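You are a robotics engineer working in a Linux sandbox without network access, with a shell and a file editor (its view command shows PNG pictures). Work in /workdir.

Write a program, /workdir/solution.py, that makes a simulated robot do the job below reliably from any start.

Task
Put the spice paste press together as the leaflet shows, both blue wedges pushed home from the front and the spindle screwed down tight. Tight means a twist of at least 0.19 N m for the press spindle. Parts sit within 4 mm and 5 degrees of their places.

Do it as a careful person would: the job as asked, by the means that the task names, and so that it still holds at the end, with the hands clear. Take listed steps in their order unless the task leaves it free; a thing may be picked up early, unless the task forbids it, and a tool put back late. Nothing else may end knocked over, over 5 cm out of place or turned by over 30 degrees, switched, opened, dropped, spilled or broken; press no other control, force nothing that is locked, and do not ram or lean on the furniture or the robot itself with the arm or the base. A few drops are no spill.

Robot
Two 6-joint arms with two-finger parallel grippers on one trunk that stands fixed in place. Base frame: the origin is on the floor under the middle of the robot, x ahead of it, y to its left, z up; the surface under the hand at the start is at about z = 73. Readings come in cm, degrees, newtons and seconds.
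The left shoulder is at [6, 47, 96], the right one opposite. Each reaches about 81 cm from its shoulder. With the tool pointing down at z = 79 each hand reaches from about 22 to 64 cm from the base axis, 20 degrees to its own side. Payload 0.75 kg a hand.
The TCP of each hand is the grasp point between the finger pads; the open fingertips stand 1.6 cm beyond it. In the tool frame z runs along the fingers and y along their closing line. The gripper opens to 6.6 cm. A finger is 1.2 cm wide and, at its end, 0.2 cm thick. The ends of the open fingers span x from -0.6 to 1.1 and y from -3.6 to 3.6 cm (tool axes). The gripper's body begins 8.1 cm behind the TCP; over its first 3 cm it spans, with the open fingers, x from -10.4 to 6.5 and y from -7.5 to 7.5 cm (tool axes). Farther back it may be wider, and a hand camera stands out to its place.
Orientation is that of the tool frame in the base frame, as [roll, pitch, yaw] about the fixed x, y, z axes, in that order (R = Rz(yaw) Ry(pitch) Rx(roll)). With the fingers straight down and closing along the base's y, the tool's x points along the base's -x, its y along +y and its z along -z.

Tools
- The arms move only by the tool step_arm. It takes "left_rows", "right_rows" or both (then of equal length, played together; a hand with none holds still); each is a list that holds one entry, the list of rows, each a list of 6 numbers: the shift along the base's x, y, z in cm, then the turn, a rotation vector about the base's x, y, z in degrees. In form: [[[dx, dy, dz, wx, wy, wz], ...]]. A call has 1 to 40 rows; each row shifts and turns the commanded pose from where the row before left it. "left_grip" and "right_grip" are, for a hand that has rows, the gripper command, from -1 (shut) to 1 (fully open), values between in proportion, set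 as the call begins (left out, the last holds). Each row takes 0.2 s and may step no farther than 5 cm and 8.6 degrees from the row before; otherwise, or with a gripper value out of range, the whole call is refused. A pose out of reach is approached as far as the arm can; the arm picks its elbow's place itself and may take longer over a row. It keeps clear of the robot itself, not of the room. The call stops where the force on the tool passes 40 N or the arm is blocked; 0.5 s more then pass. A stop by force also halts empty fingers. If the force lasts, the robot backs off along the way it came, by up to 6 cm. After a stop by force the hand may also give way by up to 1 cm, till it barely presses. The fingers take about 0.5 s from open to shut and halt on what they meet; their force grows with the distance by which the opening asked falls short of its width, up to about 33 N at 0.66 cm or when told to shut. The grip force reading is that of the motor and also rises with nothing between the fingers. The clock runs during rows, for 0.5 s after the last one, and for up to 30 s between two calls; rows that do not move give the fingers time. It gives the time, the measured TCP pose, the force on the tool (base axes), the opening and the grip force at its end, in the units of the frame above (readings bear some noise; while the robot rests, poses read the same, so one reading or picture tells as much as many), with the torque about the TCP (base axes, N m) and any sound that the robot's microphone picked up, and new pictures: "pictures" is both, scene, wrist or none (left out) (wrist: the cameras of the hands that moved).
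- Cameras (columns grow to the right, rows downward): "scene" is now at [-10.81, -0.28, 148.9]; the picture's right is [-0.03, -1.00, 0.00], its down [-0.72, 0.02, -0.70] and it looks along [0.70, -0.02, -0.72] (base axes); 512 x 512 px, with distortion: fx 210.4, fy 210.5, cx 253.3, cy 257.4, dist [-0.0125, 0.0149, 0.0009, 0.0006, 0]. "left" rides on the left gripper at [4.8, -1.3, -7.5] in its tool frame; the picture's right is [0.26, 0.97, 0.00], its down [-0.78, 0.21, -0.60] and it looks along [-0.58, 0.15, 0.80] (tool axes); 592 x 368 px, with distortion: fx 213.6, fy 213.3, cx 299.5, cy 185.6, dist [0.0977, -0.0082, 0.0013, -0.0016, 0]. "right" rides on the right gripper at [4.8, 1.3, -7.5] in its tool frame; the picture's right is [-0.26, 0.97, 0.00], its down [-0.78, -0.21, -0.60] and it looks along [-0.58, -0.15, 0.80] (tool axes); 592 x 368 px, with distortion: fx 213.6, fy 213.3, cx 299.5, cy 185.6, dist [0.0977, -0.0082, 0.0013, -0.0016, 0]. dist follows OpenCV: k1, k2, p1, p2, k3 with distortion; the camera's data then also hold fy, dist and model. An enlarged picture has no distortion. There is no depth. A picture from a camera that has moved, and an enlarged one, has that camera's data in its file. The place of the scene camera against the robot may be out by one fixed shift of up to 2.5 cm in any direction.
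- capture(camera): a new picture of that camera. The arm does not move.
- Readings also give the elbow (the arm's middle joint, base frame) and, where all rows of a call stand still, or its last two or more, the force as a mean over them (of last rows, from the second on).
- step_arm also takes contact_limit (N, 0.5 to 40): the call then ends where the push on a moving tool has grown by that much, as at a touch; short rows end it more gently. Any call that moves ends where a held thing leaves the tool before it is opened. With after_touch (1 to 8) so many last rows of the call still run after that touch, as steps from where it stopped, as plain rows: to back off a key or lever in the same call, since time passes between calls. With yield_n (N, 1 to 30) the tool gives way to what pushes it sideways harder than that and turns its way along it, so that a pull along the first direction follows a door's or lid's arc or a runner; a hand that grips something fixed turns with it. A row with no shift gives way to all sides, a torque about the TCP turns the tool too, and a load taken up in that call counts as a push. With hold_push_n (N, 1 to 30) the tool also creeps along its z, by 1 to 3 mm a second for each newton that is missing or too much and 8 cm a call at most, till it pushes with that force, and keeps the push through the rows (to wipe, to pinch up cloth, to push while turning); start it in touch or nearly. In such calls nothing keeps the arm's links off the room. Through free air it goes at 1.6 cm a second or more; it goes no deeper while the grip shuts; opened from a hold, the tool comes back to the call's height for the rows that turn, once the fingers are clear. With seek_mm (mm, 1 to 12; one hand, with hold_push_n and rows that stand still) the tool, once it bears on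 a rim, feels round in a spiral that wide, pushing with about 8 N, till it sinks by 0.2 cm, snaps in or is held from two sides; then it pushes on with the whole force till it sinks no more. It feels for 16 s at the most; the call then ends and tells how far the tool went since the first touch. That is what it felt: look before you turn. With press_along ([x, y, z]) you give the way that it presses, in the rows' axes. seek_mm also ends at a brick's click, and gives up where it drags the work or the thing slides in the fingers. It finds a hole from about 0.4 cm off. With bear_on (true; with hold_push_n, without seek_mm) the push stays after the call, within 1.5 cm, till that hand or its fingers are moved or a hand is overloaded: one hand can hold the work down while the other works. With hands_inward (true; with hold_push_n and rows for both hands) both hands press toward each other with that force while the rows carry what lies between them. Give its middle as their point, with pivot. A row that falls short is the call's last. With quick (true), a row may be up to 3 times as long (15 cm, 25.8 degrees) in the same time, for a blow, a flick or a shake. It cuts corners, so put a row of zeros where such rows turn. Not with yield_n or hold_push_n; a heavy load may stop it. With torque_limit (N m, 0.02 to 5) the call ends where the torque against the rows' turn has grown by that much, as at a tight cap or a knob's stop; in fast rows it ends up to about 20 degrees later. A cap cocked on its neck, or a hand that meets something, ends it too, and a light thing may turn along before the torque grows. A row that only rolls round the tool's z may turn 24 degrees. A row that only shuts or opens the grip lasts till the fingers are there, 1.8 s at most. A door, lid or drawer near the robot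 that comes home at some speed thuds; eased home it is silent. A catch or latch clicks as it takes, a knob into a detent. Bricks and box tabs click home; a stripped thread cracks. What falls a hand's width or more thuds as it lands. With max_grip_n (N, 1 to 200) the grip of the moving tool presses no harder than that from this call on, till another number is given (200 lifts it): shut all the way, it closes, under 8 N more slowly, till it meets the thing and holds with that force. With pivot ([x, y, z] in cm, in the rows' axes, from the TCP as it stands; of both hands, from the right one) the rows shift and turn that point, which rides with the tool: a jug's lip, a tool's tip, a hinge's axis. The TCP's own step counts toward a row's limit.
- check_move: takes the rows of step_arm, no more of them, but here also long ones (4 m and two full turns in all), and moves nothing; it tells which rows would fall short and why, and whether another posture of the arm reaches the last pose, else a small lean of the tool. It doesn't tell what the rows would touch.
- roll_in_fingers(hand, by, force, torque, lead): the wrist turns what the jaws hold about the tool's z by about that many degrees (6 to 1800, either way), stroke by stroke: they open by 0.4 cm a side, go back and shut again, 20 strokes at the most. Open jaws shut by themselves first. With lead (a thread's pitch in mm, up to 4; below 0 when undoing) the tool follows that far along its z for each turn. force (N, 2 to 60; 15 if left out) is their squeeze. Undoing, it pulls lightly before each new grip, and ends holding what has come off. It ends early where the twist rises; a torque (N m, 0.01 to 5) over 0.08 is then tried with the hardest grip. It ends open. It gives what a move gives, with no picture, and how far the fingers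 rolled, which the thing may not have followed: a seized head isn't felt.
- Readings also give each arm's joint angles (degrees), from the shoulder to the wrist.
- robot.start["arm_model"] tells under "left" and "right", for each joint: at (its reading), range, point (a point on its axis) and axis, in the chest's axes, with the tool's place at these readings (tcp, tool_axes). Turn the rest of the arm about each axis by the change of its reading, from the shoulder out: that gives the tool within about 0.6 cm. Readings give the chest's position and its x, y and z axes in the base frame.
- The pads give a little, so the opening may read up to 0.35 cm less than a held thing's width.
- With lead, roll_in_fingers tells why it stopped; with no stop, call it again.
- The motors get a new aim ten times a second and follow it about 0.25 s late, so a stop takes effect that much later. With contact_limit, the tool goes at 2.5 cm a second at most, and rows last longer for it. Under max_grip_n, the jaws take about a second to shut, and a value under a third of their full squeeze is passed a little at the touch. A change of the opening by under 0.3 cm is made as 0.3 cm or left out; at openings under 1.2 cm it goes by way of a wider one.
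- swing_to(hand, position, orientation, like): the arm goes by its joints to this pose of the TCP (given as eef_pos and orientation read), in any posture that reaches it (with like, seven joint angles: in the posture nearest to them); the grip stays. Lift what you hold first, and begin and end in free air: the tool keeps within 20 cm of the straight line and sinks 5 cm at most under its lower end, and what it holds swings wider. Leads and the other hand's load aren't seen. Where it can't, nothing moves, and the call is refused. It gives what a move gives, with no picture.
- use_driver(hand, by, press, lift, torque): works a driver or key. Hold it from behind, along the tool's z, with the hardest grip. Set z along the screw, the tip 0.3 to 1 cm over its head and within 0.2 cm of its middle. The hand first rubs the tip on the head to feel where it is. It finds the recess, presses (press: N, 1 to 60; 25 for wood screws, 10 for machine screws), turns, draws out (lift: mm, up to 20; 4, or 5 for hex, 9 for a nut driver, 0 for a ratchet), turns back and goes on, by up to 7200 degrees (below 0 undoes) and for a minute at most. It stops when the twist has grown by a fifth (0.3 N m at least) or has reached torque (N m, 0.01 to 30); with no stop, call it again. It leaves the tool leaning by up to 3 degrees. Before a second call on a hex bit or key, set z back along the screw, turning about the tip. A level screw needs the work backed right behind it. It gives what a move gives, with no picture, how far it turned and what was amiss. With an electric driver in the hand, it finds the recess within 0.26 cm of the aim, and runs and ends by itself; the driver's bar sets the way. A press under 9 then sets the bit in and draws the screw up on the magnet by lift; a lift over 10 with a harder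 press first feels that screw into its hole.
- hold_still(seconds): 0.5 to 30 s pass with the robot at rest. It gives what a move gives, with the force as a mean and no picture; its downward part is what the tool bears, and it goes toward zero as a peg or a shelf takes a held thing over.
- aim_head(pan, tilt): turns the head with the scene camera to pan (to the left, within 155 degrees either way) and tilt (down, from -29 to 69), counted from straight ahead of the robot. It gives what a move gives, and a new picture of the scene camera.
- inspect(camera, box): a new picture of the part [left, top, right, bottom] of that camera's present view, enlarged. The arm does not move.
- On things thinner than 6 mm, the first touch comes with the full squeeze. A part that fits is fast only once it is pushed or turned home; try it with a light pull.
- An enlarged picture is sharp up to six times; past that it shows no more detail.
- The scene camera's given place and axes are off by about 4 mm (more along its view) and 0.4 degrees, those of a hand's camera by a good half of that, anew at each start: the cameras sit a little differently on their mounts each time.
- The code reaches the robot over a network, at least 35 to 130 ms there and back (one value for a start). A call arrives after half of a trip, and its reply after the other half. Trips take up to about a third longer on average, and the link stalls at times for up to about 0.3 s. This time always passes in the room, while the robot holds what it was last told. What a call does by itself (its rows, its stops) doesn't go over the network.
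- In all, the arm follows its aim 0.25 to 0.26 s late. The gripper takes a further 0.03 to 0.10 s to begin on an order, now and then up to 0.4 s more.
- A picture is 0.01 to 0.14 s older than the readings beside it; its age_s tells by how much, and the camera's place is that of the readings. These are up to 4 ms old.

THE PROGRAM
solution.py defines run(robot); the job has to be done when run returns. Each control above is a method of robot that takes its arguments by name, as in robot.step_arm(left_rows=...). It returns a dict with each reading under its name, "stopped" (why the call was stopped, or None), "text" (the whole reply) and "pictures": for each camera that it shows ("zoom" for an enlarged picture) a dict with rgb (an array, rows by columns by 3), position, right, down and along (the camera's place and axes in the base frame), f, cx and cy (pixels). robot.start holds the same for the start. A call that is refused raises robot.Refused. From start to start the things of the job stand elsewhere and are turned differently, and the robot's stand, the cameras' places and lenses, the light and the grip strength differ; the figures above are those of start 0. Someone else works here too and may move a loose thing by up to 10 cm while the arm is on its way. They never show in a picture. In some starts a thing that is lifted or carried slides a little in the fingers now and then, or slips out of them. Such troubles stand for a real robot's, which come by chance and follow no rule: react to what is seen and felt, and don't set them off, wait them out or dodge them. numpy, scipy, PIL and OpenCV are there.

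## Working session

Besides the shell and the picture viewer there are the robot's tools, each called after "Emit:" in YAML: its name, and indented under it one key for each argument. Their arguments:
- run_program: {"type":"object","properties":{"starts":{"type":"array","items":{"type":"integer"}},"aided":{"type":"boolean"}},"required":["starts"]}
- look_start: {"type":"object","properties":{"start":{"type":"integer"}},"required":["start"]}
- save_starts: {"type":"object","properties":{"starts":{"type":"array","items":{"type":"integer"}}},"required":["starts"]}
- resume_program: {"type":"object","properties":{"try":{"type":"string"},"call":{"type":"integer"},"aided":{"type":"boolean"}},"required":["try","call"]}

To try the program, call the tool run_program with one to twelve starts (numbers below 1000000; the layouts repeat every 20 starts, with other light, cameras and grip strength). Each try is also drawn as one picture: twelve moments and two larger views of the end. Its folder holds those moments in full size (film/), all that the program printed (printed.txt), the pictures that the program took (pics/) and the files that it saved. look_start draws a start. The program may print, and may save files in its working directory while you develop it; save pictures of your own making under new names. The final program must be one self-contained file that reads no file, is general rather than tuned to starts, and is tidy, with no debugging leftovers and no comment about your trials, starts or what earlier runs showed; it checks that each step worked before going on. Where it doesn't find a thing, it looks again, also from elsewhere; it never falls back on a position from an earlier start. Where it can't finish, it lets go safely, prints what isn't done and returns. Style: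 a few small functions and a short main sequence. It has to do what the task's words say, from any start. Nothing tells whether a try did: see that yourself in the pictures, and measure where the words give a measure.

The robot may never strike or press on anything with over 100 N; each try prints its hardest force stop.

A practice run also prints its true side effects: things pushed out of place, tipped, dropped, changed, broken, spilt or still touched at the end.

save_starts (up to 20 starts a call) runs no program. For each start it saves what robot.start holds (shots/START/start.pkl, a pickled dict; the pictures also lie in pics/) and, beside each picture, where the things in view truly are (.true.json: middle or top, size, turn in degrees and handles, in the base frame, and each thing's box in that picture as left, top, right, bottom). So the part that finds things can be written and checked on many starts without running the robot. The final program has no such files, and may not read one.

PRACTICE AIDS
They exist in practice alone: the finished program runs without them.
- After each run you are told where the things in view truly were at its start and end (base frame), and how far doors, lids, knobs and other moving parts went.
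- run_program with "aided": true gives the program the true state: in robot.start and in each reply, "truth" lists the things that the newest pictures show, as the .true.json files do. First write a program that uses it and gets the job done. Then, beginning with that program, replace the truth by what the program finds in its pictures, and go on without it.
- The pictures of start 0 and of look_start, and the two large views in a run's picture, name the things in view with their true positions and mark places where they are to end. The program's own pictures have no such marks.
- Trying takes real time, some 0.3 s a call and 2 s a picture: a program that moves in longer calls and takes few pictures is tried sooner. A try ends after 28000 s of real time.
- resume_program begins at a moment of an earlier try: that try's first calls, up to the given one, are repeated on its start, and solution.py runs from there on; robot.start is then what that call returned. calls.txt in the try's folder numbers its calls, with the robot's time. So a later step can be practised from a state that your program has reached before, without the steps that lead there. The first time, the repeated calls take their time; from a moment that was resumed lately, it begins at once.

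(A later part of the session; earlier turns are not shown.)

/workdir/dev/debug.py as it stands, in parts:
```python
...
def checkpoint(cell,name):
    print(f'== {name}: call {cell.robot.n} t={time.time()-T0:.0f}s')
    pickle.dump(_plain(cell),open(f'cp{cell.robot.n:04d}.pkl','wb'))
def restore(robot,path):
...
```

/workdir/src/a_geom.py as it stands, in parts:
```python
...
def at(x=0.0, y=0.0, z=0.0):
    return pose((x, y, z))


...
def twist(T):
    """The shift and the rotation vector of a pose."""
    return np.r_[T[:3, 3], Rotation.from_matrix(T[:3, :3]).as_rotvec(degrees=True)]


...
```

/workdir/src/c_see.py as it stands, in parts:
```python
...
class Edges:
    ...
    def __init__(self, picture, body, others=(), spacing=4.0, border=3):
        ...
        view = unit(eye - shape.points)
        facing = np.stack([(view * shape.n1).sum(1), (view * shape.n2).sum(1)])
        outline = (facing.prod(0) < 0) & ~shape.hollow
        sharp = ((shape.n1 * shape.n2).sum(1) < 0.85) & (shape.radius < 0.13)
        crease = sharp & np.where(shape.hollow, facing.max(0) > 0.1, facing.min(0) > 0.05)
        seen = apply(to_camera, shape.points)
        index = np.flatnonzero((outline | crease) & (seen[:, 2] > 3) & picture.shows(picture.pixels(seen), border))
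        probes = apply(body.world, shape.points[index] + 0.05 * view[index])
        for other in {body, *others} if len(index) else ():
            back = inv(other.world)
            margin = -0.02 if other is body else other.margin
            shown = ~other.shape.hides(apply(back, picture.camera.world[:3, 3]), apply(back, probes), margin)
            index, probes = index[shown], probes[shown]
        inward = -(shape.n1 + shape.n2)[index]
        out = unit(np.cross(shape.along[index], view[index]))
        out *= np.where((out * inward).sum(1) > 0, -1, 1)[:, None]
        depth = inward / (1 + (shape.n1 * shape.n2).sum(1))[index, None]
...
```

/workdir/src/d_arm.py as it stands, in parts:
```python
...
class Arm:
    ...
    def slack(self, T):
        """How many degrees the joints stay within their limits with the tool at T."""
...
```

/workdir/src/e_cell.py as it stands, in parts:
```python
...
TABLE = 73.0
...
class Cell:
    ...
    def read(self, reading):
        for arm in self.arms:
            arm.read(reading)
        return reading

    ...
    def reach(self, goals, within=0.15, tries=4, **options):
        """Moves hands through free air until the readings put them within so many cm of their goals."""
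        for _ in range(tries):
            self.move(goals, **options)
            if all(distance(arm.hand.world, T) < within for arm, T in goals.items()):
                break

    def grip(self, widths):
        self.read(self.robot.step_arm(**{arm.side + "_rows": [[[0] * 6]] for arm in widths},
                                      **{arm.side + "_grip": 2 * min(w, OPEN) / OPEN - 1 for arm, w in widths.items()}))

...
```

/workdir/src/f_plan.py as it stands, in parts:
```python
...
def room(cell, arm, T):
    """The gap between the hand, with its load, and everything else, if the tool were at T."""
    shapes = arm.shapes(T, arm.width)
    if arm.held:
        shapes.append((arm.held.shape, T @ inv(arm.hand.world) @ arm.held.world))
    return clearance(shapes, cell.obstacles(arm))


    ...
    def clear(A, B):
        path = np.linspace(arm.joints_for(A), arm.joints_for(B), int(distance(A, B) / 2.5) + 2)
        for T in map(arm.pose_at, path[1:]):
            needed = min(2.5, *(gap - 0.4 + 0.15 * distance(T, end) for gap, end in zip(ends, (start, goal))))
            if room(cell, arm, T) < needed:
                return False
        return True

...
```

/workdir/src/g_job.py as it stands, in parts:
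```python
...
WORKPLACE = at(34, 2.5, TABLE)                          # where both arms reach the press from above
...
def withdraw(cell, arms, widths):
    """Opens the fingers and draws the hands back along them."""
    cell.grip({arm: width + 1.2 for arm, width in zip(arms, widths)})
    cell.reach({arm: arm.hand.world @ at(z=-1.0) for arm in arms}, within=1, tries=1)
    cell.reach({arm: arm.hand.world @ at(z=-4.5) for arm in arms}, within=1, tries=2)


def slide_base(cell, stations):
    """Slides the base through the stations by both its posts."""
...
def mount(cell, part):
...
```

```bash
cd /workdir; cat src/e_cell.py src/f_plan.py
```

```text
# ---------------------------------------------------------------- the robot and what it knows of the table

TABLE = 73.0
BOARD = 0.8
FIELD = (27, 80), (-52, 52)                             # the part of the table that is searched
AT_REST = spread(0.1, 0.1, 0, 0, 0, 0.6)                # how far things may be off since the last look
MOUNTED = spread(0.04, 0.04, 0.03, 0.15, 0.15, 0.3)
GRIPPED = spread(0.05, 0.03, 0.05, 0.3, 0.5, 0.3)
SLIPPED = spread(0.4, 0.15, 0.4, 1.5, 5, 2)
GOOD = 0.47                                             # the agreement of a right fit is above this


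class Lost(Failed):
    """A thing is not where it was taken to be."""


class Cell:
    def __init__(self, robot):
        self.robot = robot
        self.arms = [Arm(side, robot.start) for side in ("left", "right")]
        self.base, self.parts = press_parts()
        self.boards = [Thing("board", Shape([box(12.5, 15, (0, BOARD), "oak")])) for _ in range(2)]
        self.things = []                                # those whose places are known
        self.limits = [Body("table", Shape([box(150, 150, (0, TABLE))], pitch=50))]
        self.head = self.wide = self.table_colour = None

    def read(self, reading):
        for arm in self.arms:
            arm.read(reading)
        return reading

    # -------- moving

    def move(self, goals, straight=True, pace=2.5, touching=False, **options):
        """Moves hands to their goals together, at so many cm a row."""
        longest = max(norm(np.reshape(step_between(A, B), (2, 3))) @ (1, 0.4)
                      for arm, T in goals.items() for A, B in itertools.pairwise(arm.poses_to(T, straight, 10)))
        paths = {arm: arm.path_to(T, straight, int(10 * longest / pace) + 1) for arm, T in goals.items()}
        rows = {arm.side + "_rows": arm.rows(path) + [[0] * 6] for arm, path in paths.items()}
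        for first in range(0, len(next(iter(rows.values()))), 40):
            reading = self.read(self.robot.step_arm(**{k: [r[first:first + 40]] for k, r in rows.items()}, **options))
            if reading["stopped"]:
                break
        for arm, path in paths.items():
            if reading["stopped"] or "out of reach" in reading["text"]:
                arm.command = arm.joints + arm.bias
            elif not touching:
                arm.bias = arm.bias + 0.7 * np.clip(path[-1] - arm.joints, -1.5, 1.5)
        return reading

    def reach(self, goals, within=0.15, tries=4, **options):
        """Moves hands through free air until the readings put them within so many cm of their goals."""
        for _ in range(tries):
            self.move(goals, **options)
            if all(distance(arm.hand.world, T) < within for arm, T in goals.items()):
                break

    def grip(self, widths):
        self.read(self.robot.step_arm(**{arm.side + "_rows": [[[0] * 6]] for arm in widths},
                                      **{arm.side + "_grip": 2 * min(w, OPEN) / OPEN - 1 for arm, w in widths.items()}))

    def obstacles(self, arm, but=None):
        """What the arm has to keep clear of, but for one thing and what rides on it."""
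        bodies = self.limits + self.things + self.robot_bodies()
        return [b for b in bodies if not b.rides_on(arm.hand) and not b.rides_on(but)]

    # -------- looking

    def robot_bodies(self):
        return [body for arm in self.arms for body in (arm.hand, *arm.fingers)]

    def enlarged(self, points):
        """An enlarged picture from the scene camera that shows all the points."""
        uv = np.clip(self.wide.project(points), 0, self.wide.extent - 1)
        low, size = uv.min(0), np.ptp(uv, axis=0)
        counts = np.ceil(size / (0.46 * self.wide.focus)).astype(int)
        side = max((size / counts).max() + 3, self.wide.extent[0] / 7)
        tiles = []
        for cell in np.ndindex(*counts):
            corner = np.clip(low + (np.add(cell, 0.5)) * size / counts - side / 2, 0, self.wide.extent - side)
            box = np.r_[corner, corner + side].astype(int).tolist()
            tiles.append(self.robot.inspect(camera="scene", box=box)["pictures"]["zoom"])
        return Picture(stitched(tiles), self.head)

    def close_up(self, point):
        return self.enlarged(point + np.array(corners(8, 14, 6)))

    def overview(self):
        return self.enlarged([(x, y, z) for x in (40, 72) for y in FIELD[1] for z in (TABLE, TABLE + 8)])

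    def from_hand(self, arm):
        data = self.robot.capture(camera=arm.side)["pictures"][arm.side]
        return Picture(data, Body("camera", local=inv(arm.reported) @ camera_pose(data), parent=arm.hand))

    def freedom(self, thing):
        return MOUNTED if thing.parent else AT_REST

    def look(self, arm, around=None):
        """Corrects the hand's pose, its load's and those of the things in view by a picture from the hand,
        and one from the scene camera if a point to look around is given. Gives the edges."""
        pictures = [self.from_hand(arm)] + ([] if around is None else [self.close_up(around)])
        standing = [t for t in self.things if t is not arm.held]
        cov = arm.doubt()
        free = {arm.hand: cov} | {t: self.freedom(t) for t in standing if isinstance(t, Thing)}
        if arm.held:
            free[arm.grasp] = GRIPPED
            if best_fit(pictures[:1], [arm.held], self.robot_bodies(), arm.grasp, GRIPPED, 0) < 0.55:
                best_fit(pictures[:1], [arm.held], self.robot_bodies(), arm.grasp, SLIPPED)
        before = {frame: frame.local for frame in free}
        if norm(np.sqrt(np.diag(cov)) * (1, 1, 0.5, 0.2, 0.2, 0.1)) > 0.25:
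            best_fit(pictures[:1], standing, self.robot_bodies() + self.things, arm.hand, cov)
        found, left = fit(pictures, self.things, free, self.robot_bodies(), (2.0, 1.2, 0.8), before)
        DEBUG and self.log(arm, pictures, found, before, cov)
        if agreement([e for e in found if e.picture is pictures[0]], standing) < GOOD:
            for frame, local in before.items():
                frame.local = local
            return []
        arm.learn(left[arm.hand])
        return found

    def locate(self, thing, cov):
        """Corrects a thing's pose within the covariance by the scene camera. Gives the agreement."""
        bodies = [t for t in self.things if t.rides_on(thing)]
        return best_fit([self.close_up(apply(thing.world, thing.shape.middle))], bodies,
                        self.robot_bodies() + self.things, thing, cov)

    def support(self, places):
        """The places, each at the height of the board or table under it."""
        places = np.c_[np.asarray(places)[:, :2], np.full(len(places), TABLE)]
        for board in (b for b in self.boards if b in self.things):
            places[board.shape.contains(apply(inv(board.world), places + (0, 0, BOARD / 2))), 2] += BOARD
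        return places

    def find(self, thing, picture, depth=0.03):
        """Searches the scene picture for a thing that lies on the table or on a board."""
        others = [t for t in self.things if t is not thing]
        colour = picture.colour_map(thing.shape.solids[0].colour, self.table_colour)
        maps = picture.edge_maps(5, [Edges(picture, t, others, 2) for t in others])
        places = self.support(list(itertools.product(*(np.arange(*side, 0.8) for side in FIELD))))
        places = places[picture.sample(cv2.dilate(colour, np.ones((99, 99))), picture.project(places)) > 0.4]
        yaws = np.arange(0, 360 / len(thing.turns), min(15, 70 / thing.shape.size))
        best = 0.0, None
        for T in likely_poses(picture, maps, colour, thing, [rot(z=a) @ rest for rest in thing.rests for a in yaws], places):
            foot = Body("foot", local=at(*T[:3, 3]))
            trial = Body(thing.name, thing.shape, inv(foot.local) @ T, foot)
            found, _ = fit([picture], [trial], {foot: spread(1, 1, depth, 0, 0, 8)}, others + self.robot_bodies(), (6, 3, 1.5, 0.8))
            if agreement(found) > 0.4:
                score = agreement(found) + picture.rate(maps, found[0].uv, found[0].normal, colour, found[0].bounds)
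                foot.local[2, 3] = T[2, 3] if thing in self.parts else TABLE
                if score > best[0] and clearance([(thing.shape, trial.world)], others) > -0.35:
                    best = score, trial.world
        DEBUG and print(thing.name[:5], round(best[0], 2), end=" ")
        if best[0] < 0.92:
            raise Lost(f"the {thing.name} was not found")
        thing.put(best[1])
        self.things = others + [thing]

    def survey(self):
        """Finds everything on the table, and with that the scene camera's height and tilt."""
        data = self.read(self.robot.aim_head(pan=0, tilt=50))["pictures"]["scene"]
        self.head = Body("head", local=camera_pose(data))
        self.wide = Picture(data, self.head)
        front = [(x, y, TABLE) for x in range(28, 42, 2) for y in range(-30, 31, 4)]
        self.table_colour = np.median(self.wide.colours(self.wide.project(front)), 0)
        picture, mount = self.overview(), {self.head: self.head.local}
        for thing in (self.base, *self.boards):
            self.find(thing, picture, depth=1.5)
        self.base.put(self.base.world @ rot(z=180 * (abs(yaw_of(self.base.world)) > 90)))
        free = {self.head: spread(1.5, 1.5, 1.5, 0.4, 0.4, 0.4)} | {t: spread(1, 1, 0, 0, 0, 2) for t in self.things}
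        fit([picture], self.things, free, blurs=(12, 8, 4, 2, 1.2, 0.8))
        for part in sorted(self.parts, key=lambda p: (p.shape.solids[0].colour == "steel", -len(p.shape.points))):
            self.find(part, picture)
        self.things += fixtures(self.parts, self.boards)
        back = max(apply(b.world, b.shape.corners)[:, 0].max() for b in self.boards) + 3
        self.limits.append(Body("whatever stands behind the boards", Shape([box((back, 150), 150, (0, 200))], pitch=50)))
        fit([picture], self.things, free | {p: AT_REST for p in self.parts}, blurs=(2, 1.2, 0.8), expected=mount)


# ---------------------------------------------------------------- choosing grips and routes

PAD = 0.35                                              # the pads' middle along the tool's x
FAR, NEAR = 8.0, 3.0                                    # how far from a grip the hand stops to look
LIFT = 4.5


def tool_poses(thing):
    """Every way to hold a thing: the tool's pose in the thing's frame, and the width between the pads."""
    for (point, axis, width), sign, lean in itertools.product(thing.grips, (1, -1), np.arange(-180, 180, 7.5)):
        y, z = sign * axis, rot(*axis * lean)[:3, :3] @ -Z
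        G = at(*point)
        G[:3, :3] = np.c_[np.cross(y, z), y, z]
        yield G @ at(x=-PAD), width


def grip_cost(cell, arm, thing, G, width, stations, limit):
    """How awkward it is to hold the thing by G at all the stations; infinite where it is beyond the limit."""
    tools = [T @ G for T in stations] + [stations[0] @ G @ at(z=-FAR)]
    leans = [180 - tilt_of(T) for T in tools]
    cost = 0.02 * np.mean(leans) if max(leans) < 72 else np.inf
    slack = np.inf
    for T in tools:
        if cost + 0.1 * max(0, 14 - slack) >= limit or slack < 0:
            return np.inf
        slack = min(slack, arm.slack(T))
    cost += 0.1 * max(0, 14 - slack)
    riders = [t for t in cell.things if t.rides_on(thing)]
    if cost >= limit or slack < 0 or clearance(arm.shapes(thing.world @ G, width + 1.2), riders) < 0.05:
        return np.inf
    gap = min(clearance(arm.shapes(T, width + 1.2), cell.obstacles(arm, but=thing)) for T in tools)
    return cost + 2 * max(0, 1.2 - gap) if gap > 0.15 else np.inf


def choose_grip(cell, thing, arms, ways, allowed=lambda G: True):
    """The easiest arm, grip and way, out of ways that each list the poses the thing has to be held in."""
    best = np.inf, None
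    options = sorted(tool_poses(thing), key=lambda g: -tilt_of(thing.world @ g[0]))
    for (G, width), arm, way in itertools.product(options, arms, ways):
        cost = grip_cost(cell, arm, thing, G, width, ways[way], best[0]) if allowed(G) else np.inf
        if cost < best[0]:
            best = cost, (arm, G, width, way)
    if best[1] is None:
        raise Failed(f"no way was found to hold the {thing.name}")
    DEBUG and print("grip", thing.name, arm_text(*best[1]), "cost %.2f" % best[0])
    return best[1]


def raised(arm, T, rise):
    """The pose so much higher, and as much nearer to the shoulder as the arm's reach needs."""
    inward = unit((arm.shoulder - T[:3, 3]) * (1, 1, 0))
    poses = [at(*Z * rise + inward * pull) @ T for pull in range(0, rise + 1, 2)]
    return next((P for P in poses if arm.slack(P) > 3), poses[-1])


def room(cell, arm, T):
    """The gap between the hand, with its load, and everything else, if the tool were at T."""
    shapes = arm.shapes(T, arm.width)
    if arm.held:
        shapes.append((arm.held.shape, T @ inv(arm.hand.world) @ arm.held.world))
    return clearance(shapes, cell.obstacles(arm))


def route(cell, arm, goal):
    """The lowest way to the goal that keeps clear of everything, as poses to swing through."""
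    start = arm.hand.world
    ends = room(cell, arm, start), room(cell, arm, goal)

    def clear(A, B):
        path = np.linspace(arm.joints_for(A), arm.joints_for(B), int(distance(A, B) / 2.5) + 2)
        for T in map(arm.pose_at, path[1:]):
            needed = min(2.5, *(gap - 0.4 + 0.15 * distance(T, end) for gap, end in zip(ends, (start, goal))))
            if room(cell, arm, T) < needed:
                return False
        return True

    for up, down in sorted(itertools.product(range(0, 25, 4), repeat=2), key=lambda r: (max(r), sum(r))):
        poses = [start, raised(arm, start, up), raised(arm, goal, down), goal]
        if min(map(arm.slack, poses[1:3])) > -4 and all(clear(*poses[k:k + 2]) for k in (1, 0, 2)):
            return poses[1 + (up == 0):4 - (down == 0)]
    raise Failed(f"the {arm.side} hand found no clear way")


def travel(cell, arm, goal):
    for T in route(cell, arm, goal):
        cell.reach({arm: T}, within=1.0, tries=2, straight=False, pace=3.0 if arm.held else 4.5)


def park(cell, arm):
    goal = at(24, np.sign(arm.shoulder[1]) * 44, 104) @ rot(y=180)
    if distance(arm.hand.world, goal) > 5:
        travel(cell, arm, goal)
```

```bash
cd /workdir; cat src/g_job.py dev/debug.py dev/t1.py dev/build.py dev/lib.py dev/draw.py; ls runs runs/012_start0
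```

```text
# ---------------------------------------------------------------- the steps

WORKPLACE = at(34, 2.5, TABLE)                          # where both arms reach the press from above


def approach(cell, arm, thing, G, width):
    """Brings the open fingers around the thing, looking twice on the way."""
    cell.grip({arm: width + 2.2})
    travel(cell, arm, thing.world @ G @ at(z=-FAR))
    for back in (NEAR, 0):
        if agreement(cell.look(arm), [thing]) < GOOD:
            raise Lost(f"the {thing.name} is not where it was")
        cell.reach({arm: thing.world @ G @ at(z=-back)}, within=0.15 + 0.05 * back)


def withdraw(cell, arms, widths):
    """Opens the fingers and draws the hands back along them."""
    cell.grip({arm: width + 1.2 for arm, width in zip(arms, widths)})
    cell.reach({arm: arm.hand.world @ at(z=-1.0) for arm in arms}, within=1, tries=1)
    cell.reach({arm: arm.hand.world @ at(z=-4.5) for arm in arms}, within=1, tries=2)


def slide_base(cell, stations):
    """Slides the base through the stations by both its posts."""
    base, holds = cell.base, {}
    for arm in cell.arms:
        holds[arm] = choose_grip(cell, base, [arm], {0: [base.world, *stations]},
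                                 allowed=lambda G: G[1, 3] * arm.shoulder[1] > 0)[1:3]
        approach(cell, arm, base, *holds[arm])
    cell.grip({arm: 0 for arm in cell.arms})
    for T in stations:
        cell.reach({arm: T @ G for arm, (G, _) in holds.items()}, within=1.0, tries=3, pace=1.5)
        DEBUG and print("slid", [(step_between(T @ G, arm.hand.world), arm.width) for arm, (G, _) in holds.items()])
    left, right = (apply(arm.hand.world @ inv(G), (0, G[1, 3], 0)) for arm, (G, _) in holds.items())
    across = left - right
    base.put(at(*(left + right)[:2] / 2, TABLE) @ rot(z=np.degrees(np.arctan2(-across[0], across[1]))))
    withdraw(cell, cell.arms, [width for _, width in holds.values()])
    for arm in cell.arms:
        arm.bias = np.zeros(6)
    if cell.locate(base, spread(1, 1, 0, 0, 0, 3)) < GOOD or distance(base.world, stations[-1]) > 3:
        raise Lost("the base did not follow the hands")


def in_hand(arm, T):
    """The tool's pose that puts its load at T."""
    return T @ inv(arm.held.world) @ arm.hand.world


def pick(cell, part):
    ways = {turn: [part.world, at(z=LIFT) @ part.world] + [part.goal(gap, turn) for gap in (0, part.entry, part.entry + 3)]
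            for turn in part.turns}
    arm, G, width, turn = choose_grip(cell, part, cell.arms, ways)
    for other in cell.arms:
        if other is not arm:
            park(cell, other)
    approach(cell, arm, part, G, width)
    cell.grip({arm: 0})
    DEBUG and print("closed", arm.width, width)
    if abs(arm.width + 0.1 - width) > 0.4:
        raise Lost(f"the fingers missed the {part.name}")
    arm.held, arm.grasp.local, part.parent, part.local = part, np.eye(4), arm.grasp, inv(G)
    cell.reach({arm: at(z=LIFT) @ arm.hand.world}, within=1, tries=2, pace=1.5)
    cell.look(arm)
    return arm, turn


def offset(part, turn):
    """How far the part is out along its way in, and how far any of it is off that line."""
    T = inv(part.goal(0, turn)) @ part.world
    moved = apply(T, part.shape.corners) - part.shape.corners
    out = moved @ part.way_out
    front = part.shape.corners @ part.way_out < (part.shape.corners @ part.way_out).min() + 0.5
    return out[front].mean(), norm(moved - out[:, None] * part.way_out)[front].max()


def align(cell, arm, gap, turn, within, tries):
    """Holds the load so far before its seat, looking and correcting until it is in line."""
    part = arm.held
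    for _ in range(tries):
        cell.reach({arm: in_hand(arm, part.goal(gap, turn))}, within=0.6 * within, tries=5, pace=1.5)
        cell.look(arm, part.goal(gap)[:3, 3])
        out, off = offset(part, turn)
        DEBUG and print("  align %.2f: out %.2f off %.2f" % (gap, out, off), twist(inv(part.goal(gap, turn)) @ part.world))
        if off < within and abs(out - gap) < 2 * within + 0.1:
            break


def insert(cell, arm, turn):
    part = arm.held
    gaps = np.arange(part.entry + 2.5, 16)
    tight = [gap for gap in gaps if room(cell, arm, in_hand(arm, part.goal(gap, turn))) < 1.6]
    top = max(tight, default=gaps[0] - 1) + 1
    travel(cell, arm, in_hand(arm, part.goal(top, turn)))
    cell.look(arm, part.goal(top)[:3, 3])
    for gap in np.linspace(top, part.entry + 1.5, int((top - part.entry) / 5) + 2)[:-1]:
        align(cell, arm, gap, turn, 0.35, 3)
    align(cell, arm, part.entry + 1.2, turn, 0.2, 2)
    for attempt in range(6):
        align(cell, arm, part.entry + 0.35, turn, 0.07, 4)
        cell.move({arm: in_hand(arm, part.goal(part.entry - 0.8, turn))}, pace=0.4, touching=True)
        cell.look(arm, part.goal()[:3, 3])
        out, off = offset(part, turn)
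        DEBUG and print("  peck: out %.2f off %.2f" % (out, off), twist(inv(part.goal(0, turn)) @ part.world))
        if out < part.entry - 0.3:
            break
    else:
        raise Failed(f"the {part.name} did not go in")
    cell.move({arm: in_hand(arm, part.goal(-0.5, turn))}, pace=0.6, touching=True)
    cell.look(arm, part.goal()[:3, 3])
    DEBUG and print("  home: out %.2f off %.2f" % offset(part, turn), twist(inv(part.goal(0, turn)) @ part.world))


def mount(cell, part):
    arm, turn = pick(cell, part)
    DEBUG and checkpoint(cell, "picked " + part.name)
    insert(cell, arm, turn)
    part.put(part.goal(0, turn), part.host)
    arm.held = None
    withdraw(cell, [arm], [arm.width])
    cell.look(arm, part.goal()[:3, 3])
    DEBUG and print("  left: out %.2f off %.2f" % offset(part, turn))


# ================= DEV ONLY
import pickle, time, traceback, os, sys
np.set_printoptions(precision=2,suppress=True,linewidth=200)
class Spy:
    def __init__(s,robot,n=0): s.r=robot; s.start=robot.start; s.n=n; s.Refused=robot.Refused; s.truth=None; s.calls=[]
    def __getattr__(s,name):
        f=getattr(s.r,name)
        def g(**k):
            r=f(**k); s.n+=1
            if r.get('truth'): s.truth=r['truth']
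            s.calls.append((s.n,name,k,{a:b for a,b in r.items() if a!='pictures'}))
            if r['stopped'] or 'out of reach' in r['text'] or 'sound' in r['text'] or 'heard' in r['text']: print(f'   !! call {s.n} {name}',r['stopped'],[l for l in r['text'].split('\n') if not l.startswith(('left_','right_','chest','head','time','left joints','right joints'))])
            s.last=r
            return r
        return g
def arm_text(arm,G,width,way): return f'{arm.side} at {G[:3,3]} x {G[:3,0]} z {G[:3,2]} turn {way}'
LOOKS=[0]
def _log(self,arm,pictures,found,before,cov):
    LOOKS[0]+=1
    st=[t for t in self.things if t is not arm.held]
    txt=f'    look@{self.robot.n} {arm.side[0]} '
    for p in pictures:
        f=[e for e in found if e.picture is p]
        txt+=f'[{agreement(f,st):.2f}/{sum(len(e.points) for e in f if e.body is not arm.held)}'+(f' held {agreement(f,[arm.held]):.2f}/{sum(len(e.points) for e in f if e.body is arm.held)}' if arm.held else '')+'] '
    txt+=f'd{twist(inv(before[arm.hand])@arm.hand.local)} s{np.sqrt(np.diag(cov))[[0,3]]}'
    if arm.held: txt+=f' grasp{twist(arm.grasp.local)}'
    print(txt)
    ims=[draw(p,found,1.5 if k==0 else 552/p.extent[1]) for k,p in enumerate(pictures)]
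    h=min(i.shape[0] for i in ims)
    cv2.imwrite(f'look{self.robot.n:04d}.jpg',np.hstack([i[:h] for i in ims])[:,:,::-1])
    CAL.append((arm.side,arm.joints,arm.reported,arm.hand.local,agreement(found)))
CAL=[]
Cell.log=_log
def _plain(cell):
    bodies=[cell.base,*cell.parts,*cell.boards,*[b for a in cell.arms for b in (a.grasp,a.hand)]]
    ix=lambda b: None if b is None else bodies.index(b)
    return dict(n=cell.robot.n,poses=[(b.local,ix(b.parent)) for b in bodies],fix=[(t.local,ix(t.parent),[(s.corners,s.colour,s.radius) for s in t.shape.solids]) for t in cell.things if t.name=='fixture'],
      known=[ix(t) for t in cell.things if t.name!='fixture'],arms=[(a.errors,a.cov,a.command,a.bias,a.learnt_at,ix(a.held)) for a in cell.arms],
      head=cell.head.local,wide=dict(rgb=cell.wide.rgb.astype(np.uint8),f=cell.wide.focus[0],fy=cell.wide.focus[1],cx=cell.wide.centre[0],cy=cell.wide.centre[1],dist=cell.wide.dist),tc=cell.table_colour,
      back=cell.limits[-1].shape.corners[:,0].min(),home=getattr(cell,'home',None),start={k:v for k,v in cell.robot.start.items() if k in('arm_model',)})
def checkpoint(cell,name):
    print(f'== {name}: call {cell.robot.n} t={time.time()-T0:.0f}s')
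    pickle.dump(_plain(cell),open(f'cp{cell.robot.n:04d}.pkl','wb'))
def restore(robot,path):
    d=pickle.load(open(path,'rb')); spy=Spy(robot,d['n'])
    spy.start={**robot.start,**d['start']}
    if 'left_eef_pos' not in spy.start:
        spy.start={**spy.step_arm(left_rows=[[[0]*6]]),**d['start']}
    cell=Cell(spy)
    bodies=[cell.base,*cell.parts,*cell.boards,*[b for a in cell.arms for b in (a.grasp,a.hand)]]
    for b,(T,p) in zip(bodies,d['poses']): b.local,b.parent=T,None if p is None else bodies[p]
    cell.things=[bodies[i] for i in d['known']]+[Body('fixture',Shape([Solid(*s) for s in S]),T,bodies[p]) for T,p,S in d['fix']]
    for a,v in zip(cell.arms,d['arms']):
        a.errors,a.cov,a.command,a.bias,a.learnt_at=v[:5]; a.held=None if v[5] is None else bodies[v[5]]; a.read(spy.start)
    cell.head=Body('head',local=d['head']); cell.wide=Picture(d['wide'],cell.head); cell.table_colour=d['tc']; cell.home=d['home']
    cell.limits.append(Body('back',Shape([box((d['back'],150),150,(0,200))],pitch=50)))
    return cell
T0=time.time()
def guarded(main):
    def run(robot):
        spy=[None]
        try: main(robot,spy)
        except Exception: traceback.print_exc(file=sys.stdout)
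        if spy[0] is not None: pickle.dump((spy[0].robot.calls,CAL),open('calls.pkl','wb'))
        print('real time',round(time.time()-T0))
    return run
@guarded
def run(robot,spy):
    cell=spy[0]=Cell(Spy(robot))
    for arm in cell.arms: park(cell,arm)
    cell.survey(); print()
    cell.home=cell.base.world
    checkpoint(cell,'surveyed')
    slide_base(cell,[at(WORKPLACE[0,3],cell.home[1,3],TABLE),WORKPLACE])
    print(twist(cell.base.world))
    checkpoint(cell,'slid')
    for part in cell.parts[:1]:
        mount(cell,part); checkpoint(cell,'mounted '+part.name)
import glob,sys,re
src=''.join(open(f).read() for f in sorted(glob.glob('/workdir/src/*.py')))
if len(sys.argv)>1:
    src+='\n\n'+open('/workdir/dev/draw.py').read()+open('/workdir/dev/debug.py').read()+open(sys.argv[1]).read()
else:
    src=re.sub(r'^ *DEBUG and .*\n','',src,flags=re.M)
open('/workdir/solution.py','w').write(src); compile(src,'s','exec'); print(len(src.split('\n')),'lines')
import sys,pickle,json,time,glob,os
sys.path.insert(0,'/workdir/dev')
for f in sorted(glob.glob('/workdir/src/*.py')): exec(compile(open(f).read(),f,'exec'))
from mont import mont
np.set_printoptions(precision=2,suppress=True,linewidth=170)
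exec(open('/workdir/dev/draw.py').read())
def draw(pic,edges,scale=2,rgb=None,gamma=0.8):
    im=(np.clip((pic.rgb if rgb is None else rgb)/255.,0,1)**gamma*255).astype(np.uint8)
    im=cv2.resize(im,None,fx=scale,fy=scale,interpolation=cv2.INTER_CUBIC)
    for e in edges:
        if e.picture is not pic or not len(e.points): continue
        uv=pic.project(apply(e.body.world,e.points))
        w=e.misses(0.8)[1] if hasattr(e,'offsets') else np.ones(len(uv))
        for p,k in zip((uv+0.5)*scale-0.5,w):
            cv2.circle(im,(int(p[0]*8),int(p[1]*8)),7,(0,255,0) if k>0.5 else (255,0,255),-1,cv2.LINE_AA,3)
    return im
NAMES={'paste press base':('base',90),'mould frame':('frame',90),'long divider':('long',90),'short divider':('short',0),'red press block':('red',90),'black press block':('black',90),'pressure plate':('plate',90),'press beam':('beam',90),'locking wedge':('wedge',90),'press spindle':('spindle',90),'parts board':('board',90)}
DEBUG=True
runs:
002_start1
003_start0
004_start0
004_start1
004_start2
004_start3
004_start4
004_start5
004_start6
004_start7
004_start8
004_start9
005_start0
006_start0
007_start12
008_start12
009_start0
009_start4
009_start9
010_start0
010_start4
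011_start0
012_start0

runs/012_start0:
calls.pkl
calls.txt
cp0006.pkl
film
film.png
look0010.jpg
pics
printed.txt
solution.py
```

View /workdir/runs/012_start0/look0010.jpg

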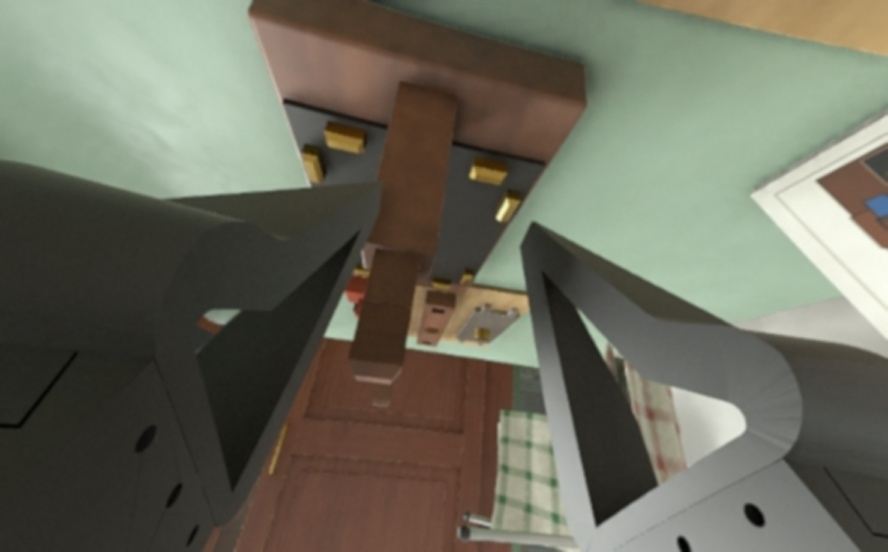

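View /workdir/start0/pics/000_scene.png

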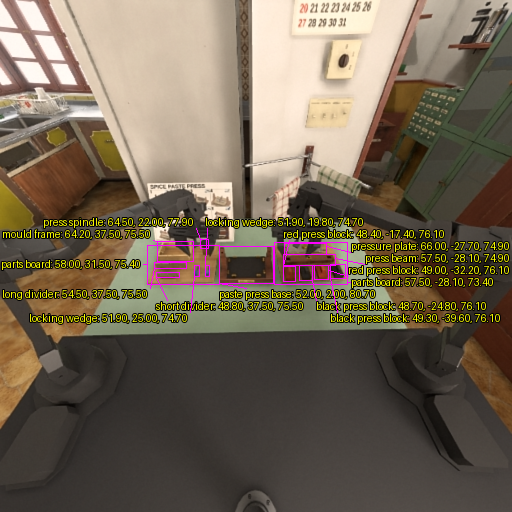

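```bash
cd /workdir; cat runs/012_start0/printed.txt; cat runs/012_start0/calls.txt; ls runs/012_start0/film runs/012_start0/pics
```

```text
base 1.21 board 1.6 board 1.58 mould 1.34 spind 1.17 beam 1.45 red b 1.39 red b 1.27 black 1.31 black 1.29 wedge 1.43 wedge 1.43 press 1.16 long  1.22 short 1.21 
== surveyed: call 6 t=24s
grip base left at [0.   9.7  6.17] x [ 0.    0.87 -0.5 ] z [ 0.   -0.5  -0.87] turn 0 cost 0.60
    look@10 l [0.00/0] d[ 0.  0.  0.  0.  0. -0.] s[2.2  2.68]
Traceback (most recent call last):
  File "solution.py", line 1194, in run
    try: main(robot,spy)
         ~~~~^^^^^^^^^^^
  File "solution.py", line 1206, in run
    slide_base(cell,[at(WORKPLACE[0,3],cell.home[1,3],TABLE),WORKPLACE])
    ~~~~~~~~~~^^^^^^^^^^^^^^^^^^^^^^^^^^^^^^^^^^^^^^^^^^^^^^^^^^^^^^^^^^
  File "solution.py", line 1024, in slide_base
    approach(cell, arm, base, *holds[arm])
    ~~~~~~~~^^^^^^^^^^^^^^^^^^^^^^^^^^^^^^
  File "solution.py", line 1007, in approach
    raise Lost(f"the {thing.name} is not where it was")
<run_path>.Lost: the base is not where it was
real time 41
1 3.2 s step_arm
2 6.0 s step_arm
3 7.1 s aim_head
4 7.1 s inspect
5 7.2 s inspect
6 7.3 s inspect
7 25.9 s step_arm
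8 30.9 s step_arm
9 32.1 s step_arm
10 32.1 s capture
runs/012_start0/film:
00_0s.png
01_0s.png
02_6s.png
03_6s.png
04_7s.png
05_7s.png
06_26s.png
07_26s.png
08_31s.png
09_31s.png
10_32s.png
11_32s.png

runs/012_start0/pics:
000_left.json
000_left.png
000_right.json
000_right.png
000_scene.json
000_scene.png
004_scene.json
004_scene.png
005_zoom.json
005_zoom.png
006_zoom.json
006_zoom.png
007_zoom.json
007_zoom.png
013_left.json
013_left.png
```

```bash
cd /workdir; python3 - <<'E'
import re
p='src/c_see.py'; s=open(p).read()
s=s.replace("for other in {body, *others} if len(index) else ():","for other in {body, *others} - {picture.camera.parent} if len(index) else ():")
open(p,'w').write(s)
E
cat > dev/t2.py <<'E'
@guarded
def run(robot,spy):
    cell=spy[0]=restore(robot,'/workdir/runs/012_start0/cp0006.pkl')
    slide_base(cell,[at(WORKPLACE[0,3],cell.home[1,3],TABLE),WORKPLACE])
    print(twist(cell.base.world))
    checkpoint(cell,'slid')
    for part in cell.parts[:1]:
        mount(cell,part); checkpoint(cell,'mounted '+part.name)
E
python3 dev/build.py dev/t2.py
```

```text
1207 lines
```

Emit:
resume_program:
  try: "012_start0"
  call: 6

```text
start 0: the program ran to its end; ended at 50 s after 28 calls; force stops 0; side effects: none; picture: runs/013_start0/film.png
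truly, at the start (base frame, cm): paste press base middle [52.0, 2.0, 80.7], turned -90.0 degrees; mould frame middle [64.2, 37.5, 75.5], turned -90.0 degrees; long divider middle [54.5, 37.5, 75.5], turned -90.0 degrees; short divider middle [48.8, 37.5, 75.5], turned -90.0 degrees; red press block middle [48.4, -17.4, 76.1], turned 2.0 degrees; red press block middle [49.0, -32.2, 76.1], turned 2.0 degrees; black press block middle [48.7, -24.8, 76.1], turned 2.0 degrees; black press block middle [49.3, -39.6, 76.1], turned 2.0 degrees; pressure plate middle [66.0, -27.7, 74.9], turned -88.0 degrees; press beam middle [57.5, -28.1, 74.9], turned -88.0 degrees; locking wedge middle [51.9, 25.0, 74.7], turned -90.0 degrees; locking wedge middle [51.9, 19.8, 74.7], turned -90.0 degrees; press spindle middle [64.5, 22.0, 77.9], turned -90.0 degrees; parts board middle [58.0, 31.5, 75.4], turned -90.0 degrees; parts board middle [57.5, -28.1, 73.4], turned -88.0 degrees
truly, at the end (base frame, cm): paste press base middle [33.0, 2.6, 80.7], turned -86.0 degrees; mould frame middle [64.2, 37.5, 75.5], turned -90.0 degrees; short divider middle [48.8, 37.5, 75.5], turned -90.0 degrees; red press block middle [48.4, -17.4, 76.1], turned 2.0 degrees; red press block middle [49.0, -32.2, 76.1], turned 2.0 degrees; black press block middle [48.7, -24.8, 76.1], turned 2.0 degrees; black press block middle [49.3, -39.6, 76.1], turned 2.0 degrees; pressure plate middle [66.0, -27.7, 74.9], turned -88.0 degrees; press beam middle [57.5, -28.1, 74.9], turned -88.0 degrees; locking wedge middle [51.9, 25.0, 74.7], turned -90.0 degrees; locking wedge middle [51.9, 19.8, 74.7], turned -90.0 degrees; press spindle middle [64.5, 22.0, 77.9], turned -90.0 degrees; parts board middle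 [58.0, 31.5, 75.4], turned -90.0 degrees; parts board middle [57.5, -28.1, 73.4], turned -88.0 degrees
grip base left at [0.   9.7  6.17] x [ 0.    0.87 -0.5 ] z [ 0.   -0.5  -0.87] turn 0 cost 0.60
    look@10 l [0.73/829] d[-0.86  1.64  0.1  -0.79 -0.34  2.98] s[2.19 2.67]
    look@12 l [0.74/608] d[ 0.01 -0.05  0.02 -0.2   0.02 -0.05] s[0.16 0.34]
grip base right at [  0.3  -10.     5.47] x [-0.87  0.   -0.5 ] z [ 0.5   0.   -0.87] turn 0 cost 0.60
    look@20 r [0.78/979] d[-1.35  0.12  0.14 -0.61 -1.81  1.94] s[2.28 2.35]
    look@23 r [0.78/557] d[ 0.08 -0.03  0.02 -0.06 -0.07 -0.07] s[0.17 0.34]
slid [(array([ 0.56,  0.56, -0.25,  0.45,  0.34,  2.51]), 2.61), (array([ 0.53,  0.7 , -0.01, -0.42, -0.82,  2.35]), 2.2)]
slid [(array([-0.14, -0.11, -0.26,  0.26,  1.01,  1.3 ]), 2.63), (array([-0.14, -0.02,  0.  , -0.86,  0.01,  0.62]), 2.23)]
   !! call 31 step_arm None ["left hand out of reach, approached as far as the arm can: row 1 (row 1: the arm can't take that pose from this posture; short by 0.0 cm and 4.0 degrees)"]
[34.65  1.94 73.   -0.    0.    3.94]
== slid: call 34 t=55s
grip mould frame left at [-4.8  -2.85  3.2 ] x [0. 1. 0.] z [ 0.  0. -1.] turn 180 cost 0.00
Traceback (most recent call last):
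  File "solution.py", line 1194, in run
    try: main(robot,spy)
         ~~~~^^^^^^^^^^^
  File "solution.py", line 1206, in run
    mount(cell,part); checkpoint(cell,'mounted '+part.name)
    ~~~~~^^^^^^^^^^^
  File "solution.py", line 1109, in mount
    arm, turn = pick(cell, part)
                ~~~~^^^^^^^^^^^^
  File "solution.py", line 1050, in pick
    park(cell, other)
    ~~~~^^^^^^^^^^^^^
  File "solution.py", line 993, in park
    travel(cell, arm, goal)
    ~~~~~~^^^^^^^^^^^^^^^^^
  File "solution.py", line 986, in travel
    for T in route(cell, arm, goal):
             ~~~~~^^^^^^^^^^^^^^^^^
  File "solution.py", line 982, in route
    raise Failed(f"the {arm.side} hand found no clear way")
<run_path>.Failed: the right hand found no clear way
real time 56
```

View /workdir/runs/013_start0/film.png

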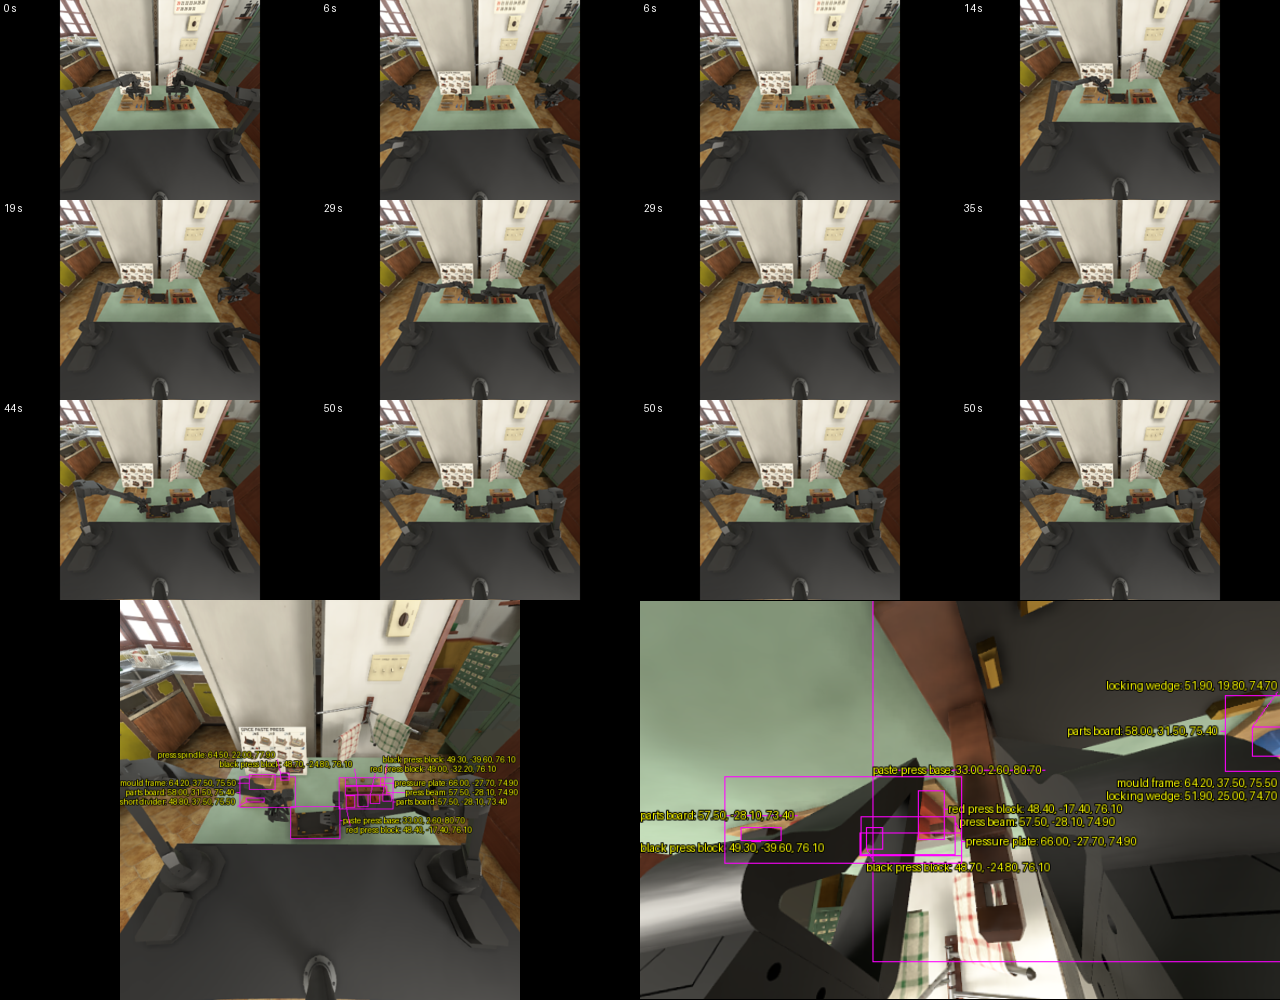

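```bash
cd /workdir; python3 - <<'E'
p='src/g_job.py'; s=open(p).read()
old=s[s.index("def withdraw("):s.index("def slide_base")]
new='''def withdraw(cell, arms, widths):
    """Opens the fingers and draws the hands back along them until they are clear."""
    cell.grip({arm: width + 1.2 for arm, width in zip(arms, widths)})
    cell.reach({arm: arm.hand.world @ at(z=-1.0) for arm in arms}, within=1, tries=1)
    goals = {}
    for arm in arms:
        poses = [arm.hand.world @ at(z=-back) for back in range(4, 13, 2)]
        goals[arm] = max(poses, key=lambda T: min(room(cell, arm, T), 2) + min(arm.slack(T), 0))
    cell.reach(goals, within=1, tries=2)


'''
s=s.replace(old,new)
open(p,'w').write(s)
E
python3 dev/build.py dev/t2.py
```

```text
1211 lines
```

Emit:
resume_program:
  try: "012_start0"
  call: 6

```text
start 0: the program ran to its end; ended at 131 s after 103 calls; force stops 0; side effects: none; picture: runs/014_start0/film.png
truly, at the start (base frame, cm): paste press base middle [52.0, 2.0, 80.7], turned -90.0 degrees; mould frame middle [64.2, 37.5, 75.5], turned -90.0 degrees; long divider middle [54.5, 37.5, 75.5], turned -90.0 degrees; short divider middle [48.8, 37.5, 75.5], turned -90.0 degrees; red press block middle [48.4, -17.4, 76.1], turned 2.0 degrees; red press block middle [49.0, -32.2, 76.1], turned 2.0 degrees; black press block middle [48.7, -24.8, 76.1], turned 2.0 degrees; black press block middle [49.3, -39.6, 76.1], turned 2.0 degrees; pressure plate middle [66.0, -27.7, 74.9], turned -88.0 degrees; press beam middle [57.5, -28.1, 74.9], turned -88.0 degrees; locking wedge middle [51.9, 25.0, 74.7], turned -90.0 degrees; locking wedge middle [51.9, 19.8, 74.7], turned -90.0 degrees; press spindle middle [64.5, 22.0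, 77.9], turned -90.0 degrees; parts board middle [58.0, 31.5, 75.4], turned -90.0 degrees; parts board middle [57.5, -28.1, 73.4], turned -88.0 degrees
truly, at the end (base frame, cm): paste press base middle [32.8, 2.7, 80.7], turned -87.0 degrees; mould frame middle [32.9, 2.7, 78.2], turned 93.0 degrees; long divider middle [54.5, 37.5, 75.5], turned -90.0 degrees; short divider middle [48.8, 37.5, 75.5], turned -90.0 degrees; red press block middle [48.4, -17.4, 76.1], turned 2.0 degrees; red press block middle [49.0, -32.2, 76.1], turned 2.0 degrees; black press block middle [48.7, -24.8, 76.1], turned 2.0 degrees; black press block middle [49.3, -39.6, 76.1], turned 2.0 degrees; pressure plate middle [66.0, -27.7, 74.9], turned -88.0 degrees; press beam middle [57.5, -28.1, 74.9], turned -88.0 degrees; locking wedge middle [51.9, 25.0, 74.7], turned -90.0 degrees; locking wedge middle [51.9, 19.8, 74.7], turned -90.0 degrees; parts board middle [58.0, 31.5, 75.4], turned -90.0 degrees; parts board middle [57.5, -28.1, 73.4], turned -88.0 degrees
grasp[0.09 0.09 0.13 0.36 0.57 0.12]
  align 13.55: out 13.61 off 0.18 [-0.13  0.02  0.06  0.38 -0.11  0.33]
    look@58 l [0.68/68 held 0.72/127] [0.76/1640 held 0.77/507] d[-0.   -0.01  0.02 -0.01  0.01  0.07] s[0.13 0.31] grasp[0.1  0.1  0.14 0.35 0.46 0.14]
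  align 9.88: out 10.00 off 0.09 [ 0.04 -0.04  0.12  0.03  0.25 -0.26]
    look@61 l [0.70/57 held 0.76/116] [0.77/1494 held 0.78/484] d[ 0.03  0.01 -0.   -0.05 -0.13 -0.08] s[0.13 0.31] grasp[0.06 0.11 0.14 0.41 0.63 0.13]
  align 6.22: out 6.40 off 0.07 [-0.04 -0.02  0.18  0.28 -0.18  0.2 ]
    look@68 l [0.74/58 held 0.73/122] [0.75/1269 held 0.75/491] d[-0.02 -0.05 -0.1  -0.13  0.16  0.04] s[0.13 0.32] grasp[0.06 0.1  0.15 0.41 0.51 0.07]
  align 2.25: out 2.12 off 0.22 [ 0.17 -0.09 -0.13 -0.1  -0.11  0.19]
    look@74 l [0.68/32 held 0.73/136] [0.75/1282 held 0.75/490] d[-0.02 -0.01 -0.02  0.01  0.06 -0.01] s[0.06 0.19] grasp[0.1  0.07 0.15 0.43 0.46 0.11]
  align 2.25: out 2.31 off 0.09 [-0.06 -0.04  0.06 -0.03  0.06  0.08]
    look@81 l [0.78/69 held 0.70/123] [0.75/1260 held 0.76/490] d[ 0.02 -0.01 -0.   -0.25 -0.06 -0.  ] s[0.08 0.21] grasp[0.06 0.11 0.13 0.4  0.43 0.04]
  align 1.40: out 1.22 off 0.23 [ 0.19  0.12 -0.18 -0.14  0.32 -0.04]
    look@88 l [0.76/50 held 0.71/131] [0.75/1264 held 0.76/491] d[ 0.    0.01 -0.02 -0.06  0.02  0.01] s[0.06 0.19] grasp[0.09 0.08 0.12 0.41 0.48 0.03]
  align 1.40: out 1.36 off 0.13 [-0.01 -0.12 -0.04 -0.41  0.15 -0.13]
    look@95 l [0.75/51 held 0.70/128] [0.75/1270 held 0.75/491] d[-0.03 -0.01 -0.03 -0.03  0.05  0.  ] s[0.06 0.18] grasp[0.08 0.09 0.15 0.37 0.55 0.14]
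  align 1.40: out 1.34 off 0.12 [ 0.04 -0.11 -0.06 -0.42  0.21 -0.03]
    look@98 l [0.76/51 held 0.71/134] [0.75/1273 held 0.75/490] d[ 0.    0.01 -0.02 -0.01  0.01 -0.  ] s[0.07 0.19] grasp[0.09 0.07 0.17 0.41 0.41 0.12]
  align 1.40: out 1.40 off 0.04 [-0.    0.03  0.    0.21 -0.11 -0.12]
    look@101 l [0.75/65 held 0.71/129] [0.74/1249 held 0.78/471] d[-0.01 -0.03  0.03 -0.08 -0.    0.03] s[0.08 0.21] grasp[0.09 0.1  0.14 0.3  0.48 0.02]
  peck: out 0.25 off 0.04 [ 0.01 -0.01  0.25 -0.16  0.23 -0.14]
    look@104 l [0.69/64 held 0.73/132] [0.74/1252 held 0.78/480] d[-0.01  0.01 -0.01 -0.   -0.02  0.01] s[0.06 0.18] grasp[0.09 0.08 0.16 0.21 0.74 0.05]
  home: out 0.14 off 0.04 [-0.    0.02  0.14 -0.09  0.12 -0.17]
    look@109 l [0.82/278] [0.76/1787] d[-0.02  0.01  0.1   0.02  0.    0.03] s[0.13 0.31]
  left: out 0.05 off 0.07
== mounted mould frame: call 109 t=149s
real time 149
```

```bash
cd /workdir; python3 - <<'E'
p='dev/debug.py'; s=open(p).read()
s=s.replace("    print(txt)\n","    note(txt)\n")
s=s.replace("class Spy:","""_print=print
def note(*a,**k):
    with open('log.txt','a') as f: _print(*a,**k,file=f)
def print(*a,**k):
    _print(*a,**k); note(*a,**{q:v for q,v in k.items() if q!='file'})
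class Spy:""")
open(p,'w').write(s)
p='src/g_job.py'; s=open(p).read()
s=s.replace('DEBUG and print("  align','DEBUG and note("  align')
open(p,'w').write(s)
E
cat > dev/t2.py <<'E'
@guarded
def run(robot,spy):
    cell=spy[0]=restore(robot,'/workdir/runs/014_start0/cp0109.pkl')
    for part in cell.parts[1:9]:
        mount(cell,part); checkpoint(cell,'mounted '+part.name)
E
python3 dev/build.py dev/t2.py; tail -3 runs/014_start0/calls.txt
```

```text
1213 lines
107 130.6 s step_arm
108 130.6 s capture
109 130.7 s inspect
```

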